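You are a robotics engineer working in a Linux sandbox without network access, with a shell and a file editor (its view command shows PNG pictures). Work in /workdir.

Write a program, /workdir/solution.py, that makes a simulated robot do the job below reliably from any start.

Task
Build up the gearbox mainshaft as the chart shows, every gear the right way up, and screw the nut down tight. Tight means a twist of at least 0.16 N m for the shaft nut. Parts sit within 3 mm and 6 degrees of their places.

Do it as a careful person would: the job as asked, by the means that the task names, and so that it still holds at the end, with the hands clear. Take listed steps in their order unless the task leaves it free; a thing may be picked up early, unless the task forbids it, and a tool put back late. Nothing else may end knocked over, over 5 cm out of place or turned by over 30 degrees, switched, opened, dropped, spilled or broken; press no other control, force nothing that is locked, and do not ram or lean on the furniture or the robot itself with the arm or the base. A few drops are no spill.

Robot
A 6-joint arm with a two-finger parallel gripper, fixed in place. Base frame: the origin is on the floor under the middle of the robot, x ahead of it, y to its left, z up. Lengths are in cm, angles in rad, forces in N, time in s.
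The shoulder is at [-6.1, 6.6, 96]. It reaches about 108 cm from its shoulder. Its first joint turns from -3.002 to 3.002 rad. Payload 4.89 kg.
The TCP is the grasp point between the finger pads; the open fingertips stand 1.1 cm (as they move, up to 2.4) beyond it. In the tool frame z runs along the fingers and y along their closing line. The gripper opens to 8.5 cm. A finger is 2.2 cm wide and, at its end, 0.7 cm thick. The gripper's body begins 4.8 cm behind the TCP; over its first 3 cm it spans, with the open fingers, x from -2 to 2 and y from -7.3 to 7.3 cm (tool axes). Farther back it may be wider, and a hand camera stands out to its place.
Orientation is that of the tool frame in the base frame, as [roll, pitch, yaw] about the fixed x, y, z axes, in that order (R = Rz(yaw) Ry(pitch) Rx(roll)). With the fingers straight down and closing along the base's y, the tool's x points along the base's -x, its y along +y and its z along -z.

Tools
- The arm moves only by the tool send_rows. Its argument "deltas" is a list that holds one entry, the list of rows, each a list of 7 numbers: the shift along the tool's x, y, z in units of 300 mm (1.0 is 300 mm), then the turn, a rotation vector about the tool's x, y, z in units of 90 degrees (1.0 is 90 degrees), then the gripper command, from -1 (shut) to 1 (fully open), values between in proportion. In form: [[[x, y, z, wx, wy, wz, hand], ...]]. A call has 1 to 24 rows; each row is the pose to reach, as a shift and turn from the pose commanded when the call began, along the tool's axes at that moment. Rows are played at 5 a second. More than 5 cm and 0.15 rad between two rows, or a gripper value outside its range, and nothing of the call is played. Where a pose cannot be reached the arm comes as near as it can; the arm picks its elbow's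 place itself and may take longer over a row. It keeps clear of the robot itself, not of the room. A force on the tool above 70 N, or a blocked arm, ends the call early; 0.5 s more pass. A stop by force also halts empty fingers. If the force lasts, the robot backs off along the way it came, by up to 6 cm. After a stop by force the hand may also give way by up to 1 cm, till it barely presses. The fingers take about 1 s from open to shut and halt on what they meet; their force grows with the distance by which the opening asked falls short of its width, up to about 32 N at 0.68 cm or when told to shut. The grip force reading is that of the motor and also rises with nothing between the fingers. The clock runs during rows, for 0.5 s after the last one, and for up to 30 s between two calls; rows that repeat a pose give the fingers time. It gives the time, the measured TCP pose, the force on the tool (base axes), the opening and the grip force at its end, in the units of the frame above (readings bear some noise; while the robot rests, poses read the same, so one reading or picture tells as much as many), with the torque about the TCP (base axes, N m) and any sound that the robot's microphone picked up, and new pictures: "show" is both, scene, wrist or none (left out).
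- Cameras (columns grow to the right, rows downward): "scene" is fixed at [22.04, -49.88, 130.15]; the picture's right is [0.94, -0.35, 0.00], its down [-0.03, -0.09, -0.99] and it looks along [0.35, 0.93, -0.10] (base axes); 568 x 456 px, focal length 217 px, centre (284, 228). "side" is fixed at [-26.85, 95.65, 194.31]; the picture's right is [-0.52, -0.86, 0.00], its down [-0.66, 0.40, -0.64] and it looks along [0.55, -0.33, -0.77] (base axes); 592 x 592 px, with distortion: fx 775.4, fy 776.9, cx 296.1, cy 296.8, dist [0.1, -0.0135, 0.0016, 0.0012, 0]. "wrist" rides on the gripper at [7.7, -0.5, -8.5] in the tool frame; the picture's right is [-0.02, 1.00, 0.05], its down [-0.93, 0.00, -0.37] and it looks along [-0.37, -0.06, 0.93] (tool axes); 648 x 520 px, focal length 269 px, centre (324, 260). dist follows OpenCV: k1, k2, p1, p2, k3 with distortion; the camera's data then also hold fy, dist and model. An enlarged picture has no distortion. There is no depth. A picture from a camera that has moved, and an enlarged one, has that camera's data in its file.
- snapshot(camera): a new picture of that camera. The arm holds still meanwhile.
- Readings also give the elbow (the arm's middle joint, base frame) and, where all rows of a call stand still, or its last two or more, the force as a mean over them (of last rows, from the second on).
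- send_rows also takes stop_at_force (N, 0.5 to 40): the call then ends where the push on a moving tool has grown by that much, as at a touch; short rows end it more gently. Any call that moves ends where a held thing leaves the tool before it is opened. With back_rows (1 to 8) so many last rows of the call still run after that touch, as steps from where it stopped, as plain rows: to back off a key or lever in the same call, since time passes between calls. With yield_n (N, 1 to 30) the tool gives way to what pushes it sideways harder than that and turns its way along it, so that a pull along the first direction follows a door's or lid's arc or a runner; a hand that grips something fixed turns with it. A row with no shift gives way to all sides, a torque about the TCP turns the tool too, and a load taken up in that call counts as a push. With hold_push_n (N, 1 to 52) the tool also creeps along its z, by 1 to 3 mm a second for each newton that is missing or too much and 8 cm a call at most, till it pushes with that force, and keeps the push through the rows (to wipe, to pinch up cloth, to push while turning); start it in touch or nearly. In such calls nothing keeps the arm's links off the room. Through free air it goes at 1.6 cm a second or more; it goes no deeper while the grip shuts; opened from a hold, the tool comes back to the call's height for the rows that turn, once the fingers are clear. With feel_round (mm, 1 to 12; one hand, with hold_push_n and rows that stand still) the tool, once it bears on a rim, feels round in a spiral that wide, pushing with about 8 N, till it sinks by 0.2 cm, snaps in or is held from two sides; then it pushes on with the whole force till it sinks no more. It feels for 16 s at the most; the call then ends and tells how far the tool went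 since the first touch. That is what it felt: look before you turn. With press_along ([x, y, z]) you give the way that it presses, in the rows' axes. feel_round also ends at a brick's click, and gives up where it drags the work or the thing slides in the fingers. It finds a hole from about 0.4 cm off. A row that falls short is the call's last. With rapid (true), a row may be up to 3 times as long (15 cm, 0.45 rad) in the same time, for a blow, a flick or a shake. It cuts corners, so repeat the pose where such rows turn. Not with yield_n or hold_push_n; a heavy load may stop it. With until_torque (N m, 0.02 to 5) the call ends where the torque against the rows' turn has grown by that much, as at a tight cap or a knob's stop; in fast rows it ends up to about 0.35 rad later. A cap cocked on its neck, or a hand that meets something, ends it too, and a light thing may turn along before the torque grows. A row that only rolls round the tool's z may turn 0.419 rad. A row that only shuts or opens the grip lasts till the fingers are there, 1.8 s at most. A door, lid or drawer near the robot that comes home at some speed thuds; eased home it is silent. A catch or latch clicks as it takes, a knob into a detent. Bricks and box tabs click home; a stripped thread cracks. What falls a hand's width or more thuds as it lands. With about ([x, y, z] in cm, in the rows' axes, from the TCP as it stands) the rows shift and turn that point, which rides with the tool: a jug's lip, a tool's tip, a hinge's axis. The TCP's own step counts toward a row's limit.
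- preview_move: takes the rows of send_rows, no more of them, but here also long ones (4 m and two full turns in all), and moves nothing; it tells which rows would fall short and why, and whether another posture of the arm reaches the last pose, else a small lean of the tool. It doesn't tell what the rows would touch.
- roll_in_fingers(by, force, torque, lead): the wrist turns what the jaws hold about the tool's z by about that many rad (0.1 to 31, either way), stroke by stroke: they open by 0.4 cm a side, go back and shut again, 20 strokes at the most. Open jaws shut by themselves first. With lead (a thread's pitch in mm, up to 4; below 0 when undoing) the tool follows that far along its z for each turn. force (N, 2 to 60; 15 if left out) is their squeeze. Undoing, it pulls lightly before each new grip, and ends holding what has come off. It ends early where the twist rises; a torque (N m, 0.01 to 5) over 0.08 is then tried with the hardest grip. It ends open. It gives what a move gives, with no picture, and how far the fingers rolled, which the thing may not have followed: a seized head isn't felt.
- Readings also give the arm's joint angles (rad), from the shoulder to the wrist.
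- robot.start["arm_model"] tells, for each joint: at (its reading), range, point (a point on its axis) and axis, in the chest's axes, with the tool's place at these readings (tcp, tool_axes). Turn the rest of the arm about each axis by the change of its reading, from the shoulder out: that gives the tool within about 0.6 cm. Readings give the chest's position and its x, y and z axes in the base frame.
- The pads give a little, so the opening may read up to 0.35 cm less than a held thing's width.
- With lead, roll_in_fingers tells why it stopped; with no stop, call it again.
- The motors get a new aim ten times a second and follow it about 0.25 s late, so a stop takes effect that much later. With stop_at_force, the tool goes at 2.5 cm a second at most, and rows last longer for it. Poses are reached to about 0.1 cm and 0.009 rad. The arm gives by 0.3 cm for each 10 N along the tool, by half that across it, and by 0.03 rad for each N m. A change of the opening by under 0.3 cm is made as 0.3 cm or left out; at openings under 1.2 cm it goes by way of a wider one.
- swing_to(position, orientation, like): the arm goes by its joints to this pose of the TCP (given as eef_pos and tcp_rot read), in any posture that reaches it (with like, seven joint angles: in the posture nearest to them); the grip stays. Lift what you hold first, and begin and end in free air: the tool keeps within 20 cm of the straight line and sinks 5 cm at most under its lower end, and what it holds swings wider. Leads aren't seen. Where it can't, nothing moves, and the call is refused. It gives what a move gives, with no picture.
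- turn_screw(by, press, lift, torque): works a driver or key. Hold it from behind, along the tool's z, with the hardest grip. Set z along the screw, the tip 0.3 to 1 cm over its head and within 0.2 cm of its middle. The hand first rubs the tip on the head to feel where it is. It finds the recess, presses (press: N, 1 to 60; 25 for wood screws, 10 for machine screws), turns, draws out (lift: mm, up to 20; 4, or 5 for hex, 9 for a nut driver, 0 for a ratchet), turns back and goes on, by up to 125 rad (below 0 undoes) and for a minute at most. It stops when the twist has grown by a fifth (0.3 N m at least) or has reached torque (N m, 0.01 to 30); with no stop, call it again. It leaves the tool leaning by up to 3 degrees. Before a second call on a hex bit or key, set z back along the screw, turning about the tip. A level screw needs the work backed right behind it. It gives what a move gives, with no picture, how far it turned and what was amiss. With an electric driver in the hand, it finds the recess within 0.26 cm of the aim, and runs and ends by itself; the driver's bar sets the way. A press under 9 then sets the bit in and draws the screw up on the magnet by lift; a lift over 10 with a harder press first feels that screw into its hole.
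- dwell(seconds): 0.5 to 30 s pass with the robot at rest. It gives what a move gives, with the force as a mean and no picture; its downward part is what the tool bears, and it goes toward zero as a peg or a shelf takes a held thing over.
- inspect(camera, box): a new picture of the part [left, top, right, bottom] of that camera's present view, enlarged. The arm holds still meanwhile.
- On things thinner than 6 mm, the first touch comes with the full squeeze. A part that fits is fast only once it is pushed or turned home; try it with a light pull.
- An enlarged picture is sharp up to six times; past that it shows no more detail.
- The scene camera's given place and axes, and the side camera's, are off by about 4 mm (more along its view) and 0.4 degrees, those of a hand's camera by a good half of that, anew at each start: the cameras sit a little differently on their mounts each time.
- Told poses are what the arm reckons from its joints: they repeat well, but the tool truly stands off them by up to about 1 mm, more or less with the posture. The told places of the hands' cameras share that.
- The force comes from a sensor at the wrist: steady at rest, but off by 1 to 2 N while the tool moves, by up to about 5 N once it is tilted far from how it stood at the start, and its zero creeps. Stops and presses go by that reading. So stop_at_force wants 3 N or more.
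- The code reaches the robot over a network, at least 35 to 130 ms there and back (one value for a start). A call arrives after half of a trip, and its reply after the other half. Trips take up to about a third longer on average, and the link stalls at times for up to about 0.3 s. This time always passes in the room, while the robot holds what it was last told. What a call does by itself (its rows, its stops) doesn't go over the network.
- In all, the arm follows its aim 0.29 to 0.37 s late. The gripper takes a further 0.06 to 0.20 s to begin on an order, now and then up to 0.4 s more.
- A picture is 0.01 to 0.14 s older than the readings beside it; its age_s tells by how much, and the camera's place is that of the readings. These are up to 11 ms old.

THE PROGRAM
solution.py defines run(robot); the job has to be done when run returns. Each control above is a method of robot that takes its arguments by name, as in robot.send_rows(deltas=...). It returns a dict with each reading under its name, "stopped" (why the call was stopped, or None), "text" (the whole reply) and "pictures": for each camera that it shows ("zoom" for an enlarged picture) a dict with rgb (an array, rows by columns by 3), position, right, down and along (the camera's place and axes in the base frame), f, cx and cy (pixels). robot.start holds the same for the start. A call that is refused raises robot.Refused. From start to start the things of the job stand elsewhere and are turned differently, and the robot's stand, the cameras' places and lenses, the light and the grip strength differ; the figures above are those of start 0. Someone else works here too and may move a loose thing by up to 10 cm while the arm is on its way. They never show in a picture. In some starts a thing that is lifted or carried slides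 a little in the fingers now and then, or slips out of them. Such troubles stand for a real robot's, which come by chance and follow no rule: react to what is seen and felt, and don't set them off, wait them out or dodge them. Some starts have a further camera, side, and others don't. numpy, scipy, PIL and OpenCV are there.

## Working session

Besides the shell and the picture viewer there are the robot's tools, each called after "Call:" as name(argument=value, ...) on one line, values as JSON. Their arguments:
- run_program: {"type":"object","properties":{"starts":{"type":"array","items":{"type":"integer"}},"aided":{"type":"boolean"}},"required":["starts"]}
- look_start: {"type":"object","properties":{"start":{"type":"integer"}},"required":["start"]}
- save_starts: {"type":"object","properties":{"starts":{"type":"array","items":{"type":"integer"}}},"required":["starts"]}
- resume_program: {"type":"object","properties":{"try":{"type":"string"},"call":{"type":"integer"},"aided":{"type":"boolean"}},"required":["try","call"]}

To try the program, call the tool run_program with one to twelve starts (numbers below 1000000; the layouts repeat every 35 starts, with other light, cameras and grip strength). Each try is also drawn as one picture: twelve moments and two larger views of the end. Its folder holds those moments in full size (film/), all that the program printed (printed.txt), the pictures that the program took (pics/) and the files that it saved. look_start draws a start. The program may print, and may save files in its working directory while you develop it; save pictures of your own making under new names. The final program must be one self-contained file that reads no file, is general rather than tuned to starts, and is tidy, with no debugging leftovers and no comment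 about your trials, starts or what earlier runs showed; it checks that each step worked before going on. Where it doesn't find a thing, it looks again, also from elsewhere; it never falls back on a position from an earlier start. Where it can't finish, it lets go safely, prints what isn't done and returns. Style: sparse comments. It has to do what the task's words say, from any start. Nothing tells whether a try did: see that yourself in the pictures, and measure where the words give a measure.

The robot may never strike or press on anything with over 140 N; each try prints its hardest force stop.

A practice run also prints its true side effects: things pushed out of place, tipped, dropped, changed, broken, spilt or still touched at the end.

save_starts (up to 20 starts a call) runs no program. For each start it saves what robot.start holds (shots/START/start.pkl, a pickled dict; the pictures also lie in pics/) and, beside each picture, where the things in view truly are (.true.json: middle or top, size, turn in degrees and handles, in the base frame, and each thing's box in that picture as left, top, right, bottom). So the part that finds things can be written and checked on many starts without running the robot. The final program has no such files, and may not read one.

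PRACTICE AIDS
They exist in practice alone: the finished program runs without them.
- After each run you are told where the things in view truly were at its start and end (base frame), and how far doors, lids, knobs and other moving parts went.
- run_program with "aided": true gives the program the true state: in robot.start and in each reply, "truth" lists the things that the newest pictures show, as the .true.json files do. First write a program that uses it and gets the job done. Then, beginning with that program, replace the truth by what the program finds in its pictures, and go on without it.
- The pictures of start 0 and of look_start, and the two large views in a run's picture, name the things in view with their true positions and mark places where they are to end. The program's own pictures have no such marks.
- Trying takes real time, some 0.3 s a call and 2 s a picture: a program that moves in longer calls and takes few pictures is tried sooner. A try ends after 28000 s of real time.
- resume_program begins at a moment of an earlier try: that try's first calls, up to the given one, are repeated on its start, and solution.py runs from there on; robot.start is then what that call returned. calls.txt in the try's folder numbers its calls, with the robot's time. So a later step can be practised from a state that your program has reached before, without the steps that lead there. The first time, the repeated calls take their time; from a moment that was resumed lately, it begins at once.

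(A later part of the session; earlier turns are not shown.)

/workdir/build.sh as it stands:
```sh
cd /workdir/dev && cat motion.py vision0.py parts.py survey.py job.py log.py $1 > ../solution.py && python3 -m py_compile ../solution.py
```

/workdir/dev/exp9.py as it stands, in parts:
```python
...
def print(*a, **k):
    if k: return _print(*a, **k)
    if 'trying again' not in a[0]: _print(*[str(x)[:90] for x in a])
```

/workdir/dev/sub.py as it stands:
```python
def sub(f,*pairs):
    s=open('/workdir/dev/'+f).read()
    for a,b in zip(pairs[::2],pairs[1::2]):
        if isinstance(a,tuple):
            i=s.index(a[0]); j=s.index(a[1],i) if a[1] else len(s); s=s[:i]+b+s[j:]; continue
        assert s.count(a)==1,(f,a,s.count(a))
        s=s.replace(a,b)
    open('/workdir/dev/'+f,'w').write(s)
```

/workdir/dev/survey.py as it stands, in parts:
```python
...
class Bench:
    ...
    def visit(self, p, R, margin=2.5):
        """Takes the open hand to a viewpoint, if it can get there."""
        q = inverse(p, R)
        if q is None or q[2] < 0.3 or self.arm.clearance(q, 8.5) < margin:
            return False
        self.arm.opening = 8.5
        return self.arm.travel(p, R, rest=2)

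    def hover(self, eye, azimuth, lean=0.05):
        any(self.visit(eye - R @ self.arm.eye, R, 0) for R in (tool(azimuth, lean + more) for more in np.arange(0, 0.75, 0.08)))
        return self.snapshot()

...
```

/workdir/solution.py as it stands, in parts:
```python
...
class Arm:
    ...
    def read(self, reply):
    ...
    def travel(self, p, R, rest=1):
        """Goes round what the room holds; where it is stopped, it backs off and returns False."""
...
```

Call:
run_program(starts=[8,28,30,32,34,17], aided=true)

```text
start 8: the program ran to its end; ended at 3705 s after 1580 calls; force stops 0; side effects: ms bush1 on the floor; picture: runs/032_start8/film.png
truly, at the start (base frame, cm): large bearing middle [66.8, 44.3, 75.3], turned -105.0 degrees; thrust washer middle [5.9, 77.6, 76.0], turned -43.0 degrees; gear bush middle [16.6, 71.2, 76.3], turned -122.0 degrees; first gear middle [46.7, 49.0, 76.3], turned -147.0 degrees; baulk ring middle [50.7, 35.3, 75.0], turned 72.0 degrees; synchro hub middle [57.2, 43.0, 75.5], turned -139.0 degrees; baulk ring middle [34.4, 85.2, 75.0], turned -145.0 degrees; gear bush middle [53.6, 61.6, 76.3], turned -133.0 degrees; second gear middle [28.9, 66.8, 76.3], turned -9.0 degrees; thrust washer middle [12.3, 84.1, 76.0], turned -43.0 degrees; third gear middle [31.3, 49.7, 75.7], turned 32.0 degrees; wide spacer middle [74.0, 29.0, 75.4], turned -172.0 degrees; fourth gear middle [18.4, 61.3, 75.7], turned -115.0 degrees; blue shim middle [16.5, 88.9, 76.0], turned -43.0 degrees; small bearing middle [47.0, 68.8, 75.2], turned 82.0 degrees; narrow spacer middle [34.2, 77.0, 75.1], turned 59.0 degrees
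truly, at the end (base frame, cm): large bearing middle [40.1, 60.8, 79.7], turned -95.0 degrees; first gear middle [40.2, 60.8, 82.5], turned -137.0 degrees; baulk ring middle [40.1, 60.7, 85.8], turned 100.0 degrees; synchro hub middle [40.1, 60.8, 84.8], turned -118.0 degrees; second gear middle [28.9, 66.8, 76.3], turned -9.0 degrees; third gear middle [31.3, 49.7, 75.7], turned 32.0 degrees; wide spacer middle [74.0, 29.0, 75.4], turned -172.0 degrees; fourth gear middle [18.4, 61.3, 75.7], turned -115.0 degrees; blue shim middle [16.5, 88.9, 76.0], turned -43.0 degrees; small bearing middle [47.0, 68.8, 75.2], turned 82.0 degrees; narrow spacer middle [34.2, 77.0, 75.1], turned 58.0 degrees; fifth gear middle [-1.4, 83.4, 75.7], turned 69.0 degrees; lock washer middle [63.6, 35.4, 76.0], turned -43.0 degrees; shaft nut middle [60.0, 26.6, 75.3], turned -145.0 degrees
Stopped at the gear bush: it was not found. Not done: gear bush, second gear, thrust washe
cpu 924

start 28: the program ran to its end; ended at 2195 s after 995 calls; force stops 0; side effects: ms bush1 on the floor; ms first was dropped, not set down; ms bearing big was dropped, not set down; ms synchro was dropped, not set down; ms bush1 was dropped, not set down; picture: runs/032_start28/film.png
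truly, at the start (base frame, cm): large bearing middle [54.6, 54.2, 74.1], turned -139.0 degrees; thrust washer middle [18.0, 55.0, 74.8], turned -38.0 degrees; gear bush middle [38.9, 36.5, 75.1], turned -49.0 degrees; first gear middle [63.2, 29.3, 75.1], turned -46.0 degrees; baulk ring middle [71.3, 23.5, 73.8], turned -74.0 degrees; synchro hub middle [58.7, 18.9, 74.3], turned -80.0 degrees; baulk ring middle [22.1, 72.0, 73.8], turned -47.0 degrees; gear bush middle [43.3, 57.9, 75.1], turned -142.0 degrees; second gear middle [74.7, 43.6, 75.1], turned -43.0 degrees; thrust washer middle [22.9, 61.4, 74.8], turned -38.0 degrees; third gear middle [67.4, 14.5, 74.5], turned -51.0 degrees; wide spacer middle [55.1, 25.5, 74.2], turned -78.0 degrees; fourth gear middle [36.7, 48.6, 74.5], turned 140.0 degrees; blue shim middle [27.5, 67.3, 74.8], turned -38.0 degrees; small bearing middle [6.9, 59.8, 74.0], turned -148.0 degrees; narrow spacer middle [37.1, 30.4, 73.9], turned -159.0 degrees
truly, at the end (base frame, cm): 
Stopped at the gear bush: it was not found. Not done: gear bush, second gear, thrust washe
cpu 537

start 30: the program ran to its end; ended at 6375 s after 2648 calls; force stops 0; side effects: ms bush0 on the floor; picture: runs/032_start30/film.png
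truly, at the start (base frame, cm): large bearing middle [40.0, 32.2, 74.9], turned -134.0 degrees; thrust washer middle [7.6, 74.1, 75.6], turned -53.0 degrees; gear bush middle [19.1, 62.4, 75.9], turned -71.0 degrees; first gear middle [47.8, 57.1, 75.9], turned 180.0 degrees; baulk ring middle [28.8, 41.1, 74.6], turned 32.0 degrees; synchro hub middle [32.6, 63.4, 75.1], turned 93.0 degrees; baulk ring middle [45.4, 15.7, 74.6], turned -132.0 degrees; gear bush middle [63.1, 36.6, 75.9], turned -149.0 degrees; second gear middle [46.8, 26.5, 75.9], turned -54.0 degrees; thrust washer middle [14.0, 78.9, 75.6], turned -53.0 degrees; third gear middle [21.9, 71.3, 75.3], turned -21.0 degrees; wide spacer middle [51.3, 32.6, 75.0], turned 0.0 degrees; fourth gear middle [22.2, 48.4, 75.3], turned -16.0 degrees; blue shim middle [20.0, 83.3, 75.6], turned -53.0 degrees; small bearing middle [36.8, 76.3, 74.8], turned -132.0 degrees; narrow spacer middle [62.7, 49.2, 74.7], turned -68.0 degrees
truly, at the end (base frame, cm): large bearing middle [38.1, 51.3, 79.3], turned -87.0 degrees; thrust washer middle [7.6, 74.1, 75.6], turned -53.0 degrees; first gear middle [38.2, 51.4, 82.1], turned 101.0 degrees; synchro hub middle [38.1, 51.3, 84.4], turned -86.0 degrees; baulk ring middle [38.2, 51.3, 85.4], turned -179.0 degrees; second gear middle [46.8, 26.5, 75.9], turned -54.0 degrees; third gear middle [21.9, 71.4, 75.3], turned -21.0 degrees; wide spacer middle [51.3, 32.6, 75.0], turned 0.0 degrees; fourth gear middle [22.2, 48.4, 75.3], turned -16.0 degrees; blue shim middle [20.0, 83.3, 75.6], turned -54.0 degrees; small bearing middle [36.8, 76.3, 74.8], turned -132.0 degrees; narrow spacer middle [62.7, 49.2, 74.7], turned -68.0 degrees; fifth gear middle [26.1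, 57.6, 75.3], turned -170.0 degrees; lock washer middle [56.8, 22.2, 75.6], turned -54.0 degrees; shaft nut middle [0.3, 79.9, 74.9], turned -4.0 degrees
Stopped at the gear bush: it was not found. Not done: gear bush, second gear, thrust washe
cpu 1645

start 32: the program ran to its end; ended at 2035 s after 835 calls; force stops 0; side effects: ms first on the floor; picture: runs/032_start32/film.png
truly, at the start (base frame, cm): large bearing middle [65.2, -36.7, 73.8], turned 62.0 degrees; thrust washer middle [81.9, -19.4, 74.5], turned -143.0 degrees; gear bush middle [36.0, -57.9, 74.8], turned 132.0 degrees; first gear middle [37.8, -46.9, 74.8], turned 122.0 degrees; baulk ring middle [19.9, -65.1, 73.5], turned 140.0 degrees; synchro hub middle [69.0, -52.0, 74.0], turned -116.0 degrees; baulk ring middle [90.9, -40.2, 73.5], turned 99.0 degrees; gear bush middle [56.1, -31.5, 74.8], turned -45.0 degrees; second gear middle [93.5, -22.5, 74.8], turned -147.0 degrees; thrust washer middle [85.9, -24.5, 74.5], turned -144.0 degrees; third gear middle [47.7, -52.8, 74.2], turned -121.0 degrees; wide spacer middle [53.1, -61.6, 73.9], turned 97.0 degrees; fourth gear middle [63.2, -27.7, 74.2], turned -143.0 degrees; blue shim middle [90.3, -30.6, 74.5], turned -144.0 degrees; small bearing middle [48.2, -36.4, 73.7], turned -138.0 degrees; narrow spacer middle [75.4, -28.1, 73.6], turned 97.0 degrees
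truly, at the end (base frame, cm): large bearing middle [58.1, -48.4, 78.2], turned 114.0 degrees; thrust washer middle [58.1, -48.4, 79.1], turned -144.0 degrees; gear bush middle [36.0, -57.9, 74.8], turned 132.0 degrees; baulk ring middle [19.9, -65.1, 73.5], turned 140.0 degrees; synchro hub middle [69.0, -52.0, 74.0], turned -116.0 degrees; baulk ring middle [90.9, -40.2, 73.5], turned 99.0 degrees; gear bush middle [58.2, -48.4, 81.0], turned -52.0 degrees; second gear middle [93.5, -22.5, 74.8], turned -147.0 degrees; thrust washer middle [79.6, -35.7, 73.3], turned -150.0 degrees; third gear middle [47.7, -52.8, 74.2], turned -121.0 degrees; wide spacer middle [55.8, -63.0, 73.9], turned 113.0 degrees; fourth gear middle [63.2, -27.7, 74.2], turned -143.0 degrees; small bearing middle [48.2, -36.4, 73.7], turned -138.0 degrees; fifth gear middle [83.8, -44.2, 74.2], turned 154.0 degrees; lock washer middle [28.8, -66.7, 74.5], turned -144.0 degrees; shaft nut middle [61.0, -57.7, 73.7], turned -88.0 degrees
Stopped at the first gear: it was not found. Not done: first gear, baulk ring, synchro hub
cpu 713

start 34: the program ran to its end; ended at 3705 s after 1499 calls; force stops 0; side effects: ms second was dropped, not set down; ms bush1 was dropped, not set down; ms bearing big was dropped, not set down; ms bush0 was dropped, not set down; picture: runs/032_start34/film.png
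truly, at the start (base frame, cm): large bearing middle [26.8, 65.9, 74.4], turned -42.0 degrees; thrust washer middle [14.9, 85.3, 75.1], turned -58.0 degrees; gear bush middle [12.2, 92.4, 75.4], turned -27.0 degrees; first gear middle [42.4, 74.2, 75.4], turned -18.0 degrees; baulk ring middle [52.4, 28.3, 74.1], turned 106.0 degrees; synchro hub middle [60.6, 45.1, 74.6], turned 59.0 degrees; baulk ring middle [40.7, 41.0, 74.1], turned 51.0 degrees; gear bush middle [26.3, 55.2, 75.4], turned 6.0 degrees; second gear middle [50.5, 52.7, 75.4], turned -50.0 degrees; thrust washer middle [20.5, 88.7, 75.1], turned -57.0 degrees; third gear middle [34.4, 86.7, 74.8], turned -23.0 degrees; wide spacer middle [80.2, 59.6, 74.5], turned -7.0 degrees; fourth gear middle [64.1, 57.2, 74.8], turned -164.0 degrees; blue shim middle [28.5, 94.9, 75.1], turned -42.0 degrees; small bearing middle [43.1, 47.4, 74.3], turned 34.0 degrees; narrow spacer middle [26.0, 77.7, 74.2], turned -57.0 degrees
truly, at the end (base frame, cm): large bearing middle [44.9, 61.4, 78.8], turned 32.0 degrees; thrust washer middle [13.8, 86.8, 74.7], turned -65.0 degrees; gear bush middle [44.9, 61.4, 86.2], turned 136.0 degrees; first gear middle [45.0, 61.4, 81.6], turned 77.0 degrees; baulk ring middle [44.7, 61.5, 84.9], turned -173.0 degrees; synchro hub middle [44.9, 61.4, 83.9], turned 53.0 degrees; third gear middle [34.4, 86.7, 74.8], turned -23.0 degrees; wide spacer middle [80.2, 59.6, 74.5], turned -7.0 degrees; fourth gear middle [64.1, 57.2, 74.8], turned -164.0 degrees; blue shim middle [28.5, 94.9, 75.1], turned -42.0 degrees; small bearing middle [43.1, 47.4, 74.3], turned 34.0 degrees; narrow spacer middle [26.0, 77.7, 74.2], turned -57.0 degrees; fifth gear middle [49.8, 36.2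, 74.8], turned -81.0 degrees; lock washer middle [62.5, 31.6, 75.1], turned -55.0 degrees; shaft nut middle [29.1, 55.2, 74.4], turned -39.0 degrees; chart middle [54.7, 93.4, 87.0], turned -50.0 degrees
Stopped at the second gear: it was not found. Not done: second gear, thrust washer, third 
cpu 1045

start 17: the program ran to its end; ended at 2674 s after 1298 calls; force stops 0; side effects: ms spacer short on the floor; ms synchro was dropped, not set down; ms bearing big was dropped, not set down; ms bearing small was dropped, not set down; ms bush0 was dropped, not set down; ms second was dropped, not set down; picture: runs/032_start17/film.png
truly, at the start (base frame, cm): large bearing middle [20.2, 72.0, 74.4], turned -61.0 degrees; thrust washer middle [14.0, 77.1, 75.1], turned -45.0 degrees; gear bush middle [18.2, 66.1, 75.4], turned -41.0 degrees; first gear middle [36.6, 66.6, 75.4], turned -60.0 degrees; baulk ring middle [39.2, 51.5, 74.2], turned -134.0 degrees; synchro hub middle [28.2, 58.8, 74.6], turned 45.0 degrees; baulk ring middle [45.9, 75.1, 74.2], turned 103.0 degrees; gear bush middle [76.3, 48.4, 75.4], turned 20.0 degrees; second gear middle [52.8, 37.1, 75.4], turned 54.0 degrees; thrust washer middle [18.7, 81.5, 75.1], turned -46.0 degrees; third gear middle [61.0, 51.3, 74.8], turned 105.0 degrees; wide spacer middle [54.4, 22.2, 74.5], turned 2.0 degrees; fourth gear middle [71.9, 58.0, 74.8], turned -12.0 degrees; blue shim middle [23.7, 85.2, 75.1], turned -55.0 degrees; small bearing middle [51.8, 67.7, 74.3], turned -5.0 degrees; narrow spacer middle [34.0, 45.0, 74.2], turned 115.0 degrees
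truly, at the end (base frame, cm): large bearing middle [46.2, 56.6, 78.8], turned -25.0 degrees; first gear middle [46.2, 56.6, 81.6], turned -70.0 degrees; synchro hub middle [46.2, 56.6, 83.9], turned 88.0 degrees; second gear middle [46.2, 56.6, 86.2], turned -20.0 degrees; third gear middle [46.2, 56.7, 89.4], turned 115.0 degrees; wide spacer middle [46.3, 56.7, 91.3], turned 51.0 degrees; fourth gear middle [46.2, 56.6, 93.2], turned -61.0 degrees; small bearing middle [46.2, 56.6, 95.3], turned -172.0 degrees; fifth gear middle [10.1, 88.1, 74.8], turned 1.0 degrees; lock washer middle [67.1, 29.1, 75.1], turned -49.0 degrees; shaft nut middle [42.3, 44.8, 74.4], turned -164.0 degrees
Stopped at the narrow spacer: it was not found. Not done: narrow spacer, fifth gear, lock 
cpu 562
```

```bash
cd /workdir; python3 dev/drops.py 032; cat dev/slips.py; python3 dev/slips.py | tail -50 | cut -c1-200
```

```text
17 [16 parts 11 drops] larbea4.4 D(0)..s. | geabus6.2 d(0). | baurin8.75 D(0)..s. | synhub9.3 D(0)..s. | baurin10.8 l(0)sD(0)..s. | secgea10.8 D(0)..s. | thrwas14.2 d(0). | widspa16.8 d(0). | fougea18.4 D(0)..s. | smabea21.0 D(0)..s. | narspa22.2 D(0)..s115#
28 [8 parts 6 drops] larbea4.4 d(0). | thrwas5.8 D(0)..s!..sgLs. | firgea6.2 d..s4. | synhub9.3 D..s. | geabus10.8 D..s90#
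30 [8 parts 5 drops] thrwas5.8 D(157)..s18gLs. | geabus6.2 D..s67Bs69Bs83. | firgea6.2 l(0)s. | baurin8.75 D(180)..s. | synhub9.3 D(0)..s21. | baurin10.8 D(180)..s14. | geabus10.8 s94#
32 [4 parts 4 drops] larbea4.4 d(0). | thrwas5.8 D(0)..s. | geabus6.2 D(0)..s. | firgea6.2 D(0)..s118#
34 [9 parts 8 drops] larbea4.4 D(180)..s3. | thrwas5.8 D(19)..s18gLs. | geabus6.2 D(0)..s2. | firgea6.2 D..s. | synhub9.3 D(0)..s. | baurin10.8 D(0)..s14. | geabus10.8 D(0)..s31. | secgea10.8 D(0)..s117#
8 [8 parts 3 drops] geabus6.2 D(0)..s104. | baurin8.75 D(180)..s. | baurin10.8 d(0). | geabus10.8 s113#
import glob,re,sys
from collections import Counter
F={f.split('/')[-2]:f for f in sorted(glob.glob('/workdir/data/0*_start*/log.txt')+glob.glob('/workdir/runs/0*_start*/log.txt'))}
N=Counter();D=Counter();R={}
for k,f in sorted(F.items()):
    if k[:3] in ('018','019') or k[:3]<(sys.argv[1] if len(sys.argv)>1 else '0'): continue
    part=None; inj=False
    for l in open(f):
        m=re.search(r'===== ([a-z ]*) ',l)
        if m: part=m[1]; inj=False
        if 'INJECT' in l: inj=True
        if ' lifted' in l: N[part]+=1
        if 'left the tool' in l and not inj: D[part]+=1; R.setdefault(part,[]).append(k.replace('_start',':')+'r'+re.search(r'row (\d+)',l)[1]+('' if 'TRAVEL' in l else '*'))
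for p in N: print('%-15s %3d %2d'%(p,N[p],D[p]),*R.get(p,[]))
large bearing    71  6 017:14r4* 017:14r4* 017:21r7 030:114r8 030:114r5* 030:114r5*
thrust washer   128 10 012:7r4* 012:7r4* 013:18r4* 013:18r4* 017:14r4* 017:14r4* 020:72r5 023:69r6 032:28r4* 032:28r4*
gear bush       118  6 012:0r9* 017:14r4* 017:14r4* 020:65r5 030:83r4* 030:83r4*
first gear      127 12 017:14r4* 017:14r4* 017:14r10 017:14r4* 017:14r4* 017:14r9 023:80r5 023:80r4* 023:80r4* 023:81r8 030:83r4* 030:83r4*
baulk ring      121  6 012:0r16* 012:6r4* 012:7r5* 017:22r4* 017:22r4* 020:72r8
synchro hub      64  4 017:14r4* 017:14r4* 023:64r4* 023:64r4*
second gear      80  1 029:80r23
third gear       65  1 012:1r7*
wide spacer      46  2 030:114r4* 030:114r4*
fourth gear      61  6 017:21r4* 017:21r4* 023:69r4* 023:69r4* 030:86r4* 030:86r4*
blue shim        47  0
small bearing    56  1 020:64r12
narrow spacer    40  0
fifth gear       43  3 013:12r4* 013:12r4* 030:86r7
lock washer      36  0
shaft nut        53  3 030:114r5 030:114r4* 030:114r4*
None              1  0
```

```bash
cd /workdir && for s in 8 28 30 32 34 17; do echo "== $s"; grep -h "measure_shaft\|INJECT carry\|lost at\|find_chart\|SETBACK no" runs/032_start$s/log.txt | tail -n 5 | cut -c1-170; done; grep measure_shaft runs/032_start34/log.txt; ls runs/032_start34/film | head -30
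```

```text
== 8
 262.0 find_chart [51.83 84.71 74.61] rel [25.46  7.97] angle 4
1907.7 INJECT carry 8 14
1920.0    lost at [ 37.87  66.97 104.82] now true [ -3.97   9.53 -30.22] tilt 180
1934.2 find_chart [51.83 84.71 74.61] rel [25.46  7.97] angle 4
2091.9    lost at [40.09 60.69 86.91] now true [ 0.01  0.01 -1.51] tilt 0
== 28
 606.7    lost at [ 56.13  37.43 103.87] now 
 620.5 find_chart [48.82 68.61 73.36] rel [18.54 20.28] angle -9
 753.7 INJECT carry 5 12
 765.3    lost at [ 51.82  47.76 105.47] now 
 778.5 find_chart [48.82 68.61 73.36] rel [18.54 20.28] angle -8
== 30
4296.2    lost at [ 38.27  54.76 105.52] now true [ -5.67   8.64 -31.32] tilt 0
4310.7 find_chart [43.99 78.91 74.18] rel [21.16 18.6 ] angle -4
4657.5 INJECT carry 3 16
4670.2    lost at [ 42.84  44.86 104.  ] now true [ -4.74   6.54 -21.  ] tilt 180
4684.0 find_chart [43.99 78.91 74.18] rel [21.16 18.6 ] angle -4
== 32
 262.3    lost at [ 59.05 -41.41 103.51] now true [ -0.35   4.81 -30.41] tilt 0
 275.8 find_chart [ 83.15 -61.28  73.02] rel [25.01 12.65] angle -8
 351.2 INJECT carry 8 13
 363.4    lost at [ 51.77 -50.05 103.36] now true [-13.97   3.15 -30.26] tilt 0
 377.0 find_chart [ 83.15 -61.28  73.02] rel [25.01 12.65] angle -8
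== 34
1309.6    lost at [ 41.81  67.88 103.16] now true [-29.61  24.52 -29.46] tilt 0
1323.9 find_chart [47.64 87.44 73.61] rel [17.01 19.93] angle 6
1837.0 INJECT carry 14 20
1850.8    lost at [ 46.67  60.86 105.66] now true [  3.83  -8.16 -31.96] tilt 0
1864.4 find_chart [47.64 87.44 73.61] rel [17.01 19.93] angle 6
== 17
1099.8    lost at [ 47.74  58.86 104.4 ] now true [  4.06   8.84 -30.7 ] tilt 0
1111.0 find_chart [50.73 86.01 73.81] rel [22.74 19.04] angle 14
1189.5 INJECT carry 6 11
1200.8    lost at [ 41.88  52.61 105.15] now true [ -7.88  -7.61 -31.45] tilt 0
1212.5 find_chart [50.73 86.01 73.81] rel [22.74 19.04] angle 14
  40.4 measure_shaft True [44.906, 61.376, 73.612] [0.8241, 0.5664, 0.0] [-0.22423, -0.01326, -0.36517, 0.00016, -0.00054, -0.00162]
00_0s.png
01_79s.png
02_216s.png
03_427s.png
04_725s.png
05_1049s.png
06_1310s.png
07_1948s.png
08_2276s.png
09_2665s.png
10_3283s.png
11_3705s.png
```

View /workdir/runs/032_start34/film.png

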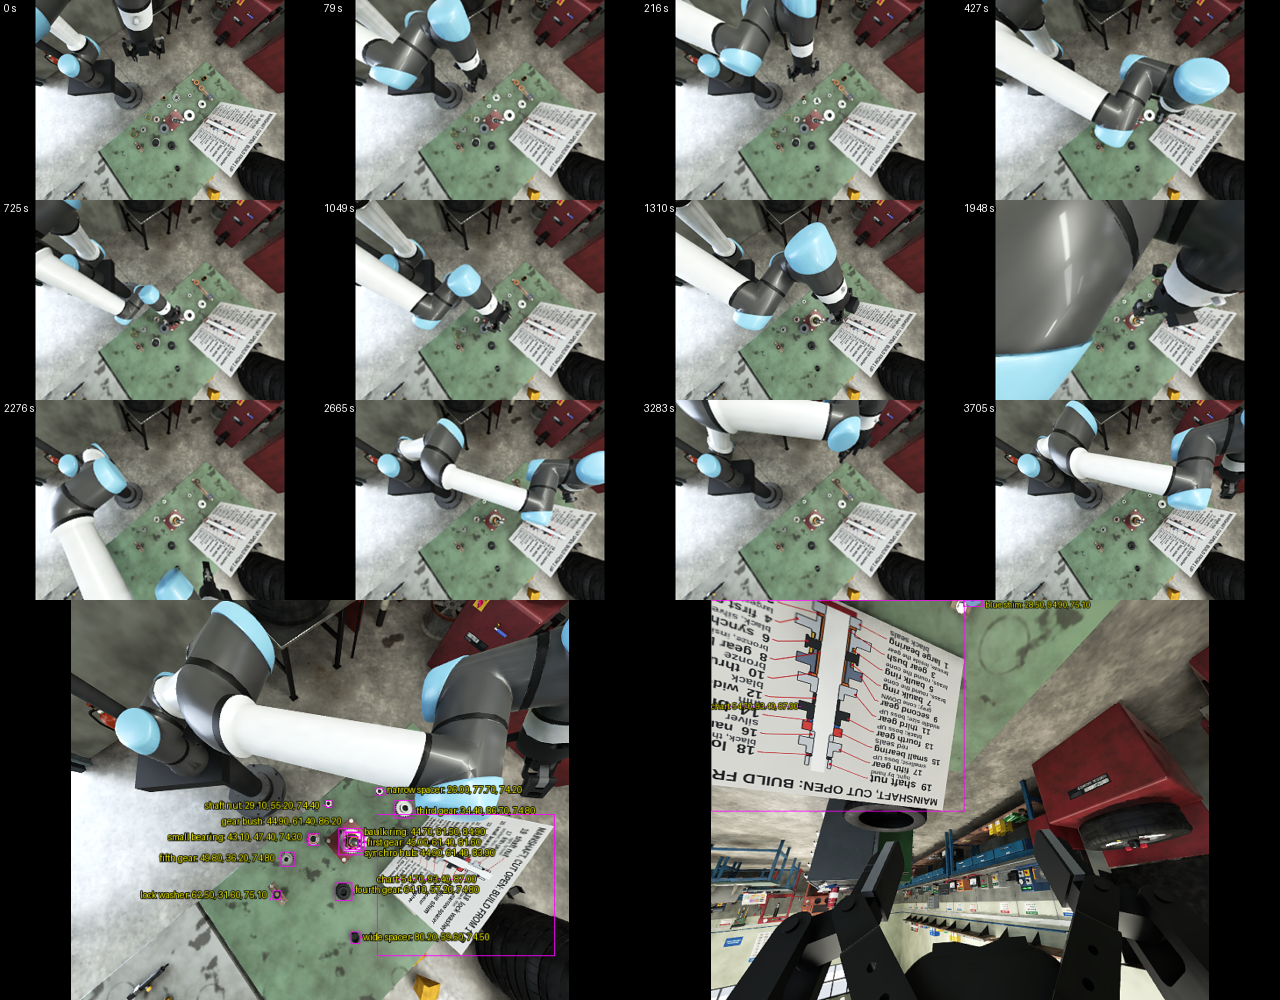

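```bash
cd /workdir && grep measure_shaft runs/032_start30/log.txt; grep -B3 -A3 "no free way" runs/032_start30/log.txt | cut -c1-170; grep -l "no free way" runs/*/log.txt data/*/log.txt; grep -A12 "INJECT carry 14 20" runs/032_start34/log.txt | cut -c1-200; awk '/INJECT carry 14 20/{f=1} f' runs/032_start34/log.txt | grep size_up | awk '{print $(NF-2), $0}' | sort -r | head -5 | cut -c1-200
```

```text
  39.3 measure_shaft True [38.166, 51.346, 74.18] [0.8013, 0.5983, 0.0] [-0.15799, 0.00423, 0.34923, 0.00173, -0.0042, 0.00107]
1539.0 size_up [46.17 27.55 74.18] gear bush [47.44 26.06 74.16] tilt 12 m 0.32 e -0.12
1548.6 size_up [64.89 36.39 74.18] gear bush [68.02 36.32 75.9 ] tilt 91 m 0.12 e -0.71
1577.5 size_up [44.98 16.98 74.18] gear bush [43.36 17.51 75.68] tilt 77 m 0.06 e -0.91
1583.7 SETBACK no free way for the arm
1583.7 ===== gear bush 6.2
1602.3 size_up [31.52 53.29 74.18] gear bush [32.6  51.56 75.89] tilt 68 m 0.13 e -0.71
1621.3 size_up [33.91 49.97 74.18] gear bush [34.03 51.1  79.48] tilt 98 m 0.09 e -0.75
--
2611.0 size_up [64.83 36.41 74.18] gear bush [66.4  39.84 77.25] tilt 92 m 0.11 e -0.76
2628.5 size_up [43.07 81.3  74.18] gear bush [38.53 81.8  79.24] tilt 74 m 0.17 e -0.50
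2648.7 size_up [44.45 16.74 74.18] gear bush [43.84 13.44 75.93] tilt 80 m 0.07 e -0.87
2654.4 SETBACK no free way for the arm
2654.4 ===== gear bush 6.2
2673.6 size_up [31.56 53.28 74.18] gear bush [32.6  51.55 75.92] tilt 68 m 0.13 e -0.71
2683.6 size_up [22.49 48.38 74.18] gear bush [21.94 48.4  74.79] tilt 24 m 0.12 e -0.78
runs/032_start30/log.txt
1837.0 INJECT carry 14 20
1845.4    TRAVEL STOPPED | F [-1.3 -0.3 -0.1] T [0.04, -0.11, -0.1] w 6.83 g 0.0
1846.7    LOST | F [-1.8  0.1 -0.7] T [0.01, -0.2, -0.17] w 6.83 g 0.1
1846.7 SETBACK it is not in the fingers
1846.7 ===== second gear 10.8
1850.8    lost at [ 46.67  60.86 105.66] now true [  3.83  -8.16 -31.96] tilt 0
1853.5   SEATED [ 0.01 -0.    0.06] m 0.18 
1856.1   SEATED [-0.    0.02  0.08] m 0.23 
1864.4 find_chart [47.64 87.44 73.61] rel [17.01 19.93] angle 6
1881.1 size_up [50.33 57.46 73.61] second gear^ [51.63 54.95 79.73] tilt 81 m 0.12 e -0.75
1891.8 size_up [47.8  55.83 73.61] second gear^ [47.92 52.41 80.78] tilt 75 m 0.12 e -0.65
1903.5 size_up [59.21 71.72 73.61] second gear [57.59 72.77 78.56] tilt 73 m 0.14 e -0.31
1914.1 size_up [46.08 59.68 73.61] second gear [41.07 59.46 81.04] tilt 87 m 0.23 e -0.33
0.33 2890.6 size_up [53.01 61.49 73.61] second gear [54.56 62.57 78.01] tilt 100 m 0.33 e -0.05
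0.28 1948.2 size_up [44.91 61.38 87.81] second gear^ [40.4  61.38 92.84] tilt 99 m 0.28 e -0.21
0.26 1959.6 size_up [44.91 61.38 87.81] second gear^ [45.37 57.02 93.59] tilt 99 m 0.26 e -0.26
0.25 3181.2 size_up [58.92 74.57 73.61] second gear^ [55.95 73.82 78.6 ] tilt 70 m 0.25 e -0.35
0.25 2857.8 size_up [42.91 61.6  73.61] second gear [45.04 57.16 81.02] tilt 91 m 0.25 e -0.23
```

```bash
cd /workdir && cat > /tmp/w.py <<'E'
import glob,json,numpy as np
F=sorted(glob.glob('runs/032_start34/pics/*.json'),key=lambda f:int(f.split('/')[-1].split('_')[0]))
print(len(F),F[-3:], [f for f in F if 'true' in f][:2])
E
python3 /tmp/w.py; awk '$2>1830 && $2<1870' runs/032_start34/calls.txt
```

```text
678 ['runs/032_start34/pics/1570_zoom.json', 'runs/032_start34/pics/1572_zoom.json', 'runs/032_start34/pics/1574_zoom.json'] []
855 1830.5 s send_rows
856 1833.3 s send_rows
857 1835.2 s send_rows
858 1837.0 s send_rows
859 1842.2 s send_rows
860 1843.6 s send_rows
861 1845.4 s send_rows
862 1846.7 s send_rows
863 1848.7 s send_rows
864 1850.8 s send_rows
865 1850.9 s snapshot
866 1851.0 s snapshot
867 1853.5 s send_rows
868 1853.7 s inspect
869 1856.1 s send_rows
870 1856.2 s inspect
871 1859.6 s send_rows
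872 1859.7 s snapshot
873 1862.0 s send_rows
874 1862.1 s snapshot
875 1864.4 s send_rows
876 1864.6 s snapshot
877 1868.6 s send_rows
878 1868.7 s inspect
```

```bash
cd /workdir && python3 - <<'E'
import glob,cv2,numpy as np
k=lambda f:int(f.split('/')[-1].split('_')[0])
a=sorted(glob.glob('runs/032_start34/pics/*scene.png'),key=k)[-1]; b=sorted(glob.glob('runs/032_start34/pics/*side.png'),key=k)[-1]
W=[f for f in sorted(glob.glob('runs/032_start34/pics/*wrist.png'),key=k) if k(f)>k(a)][:3]
print(a,b,W)
ims=[cv2.resize(cv2.imread(f),(600,480)) for f in [a,b,W[0],W[-1]]] if W else [cv2.resize(cv2.imread(f),(600,480)) for f in [a,b,a,b]]
cv2.imwrite('/tmp/m.png',np.vstack([np.hstack(ims[:2]),np.hstack(ims[2:])]))
E
```

```text
runs/032_start34/pics/928_scene.png runs/032_start34/pics/929_side.png ['runs/032_start34/pics/935_wrist.png', 'runs/032_start34/pics/937_wrist.png', 'runs/032_start34/pics/939_wrist.png']
```

View /tmp/m.png

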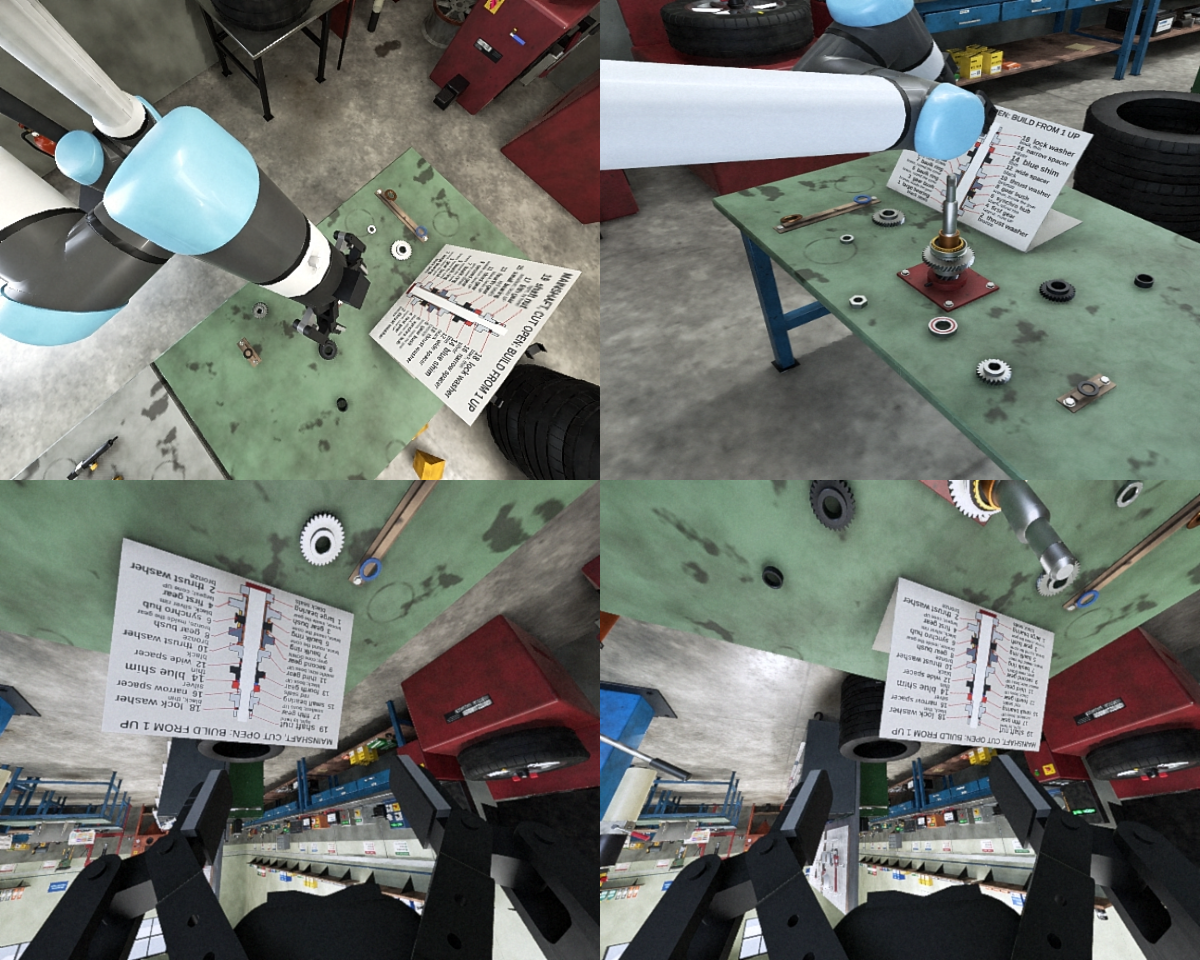

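```bash
cd /workdir && cat > /tmp/e.py <<'E'
exec(open('dev/sub.py').read())
sub('survey.py',
"""        self.arm.opening = 8.5
        return self.arm.travel(p, R, rest=2)
""","""        self.arm.opening = 8.5
        try:
            return self.arm.travel(p, R, rest=2)
        except Blocked:
            return False
""")
E
python3 /tmp/e.py && sh build.sh && cp solution.py dev/solution_033.py; rm -rf runs/032_start*/pics
```

```text
(no output)
```

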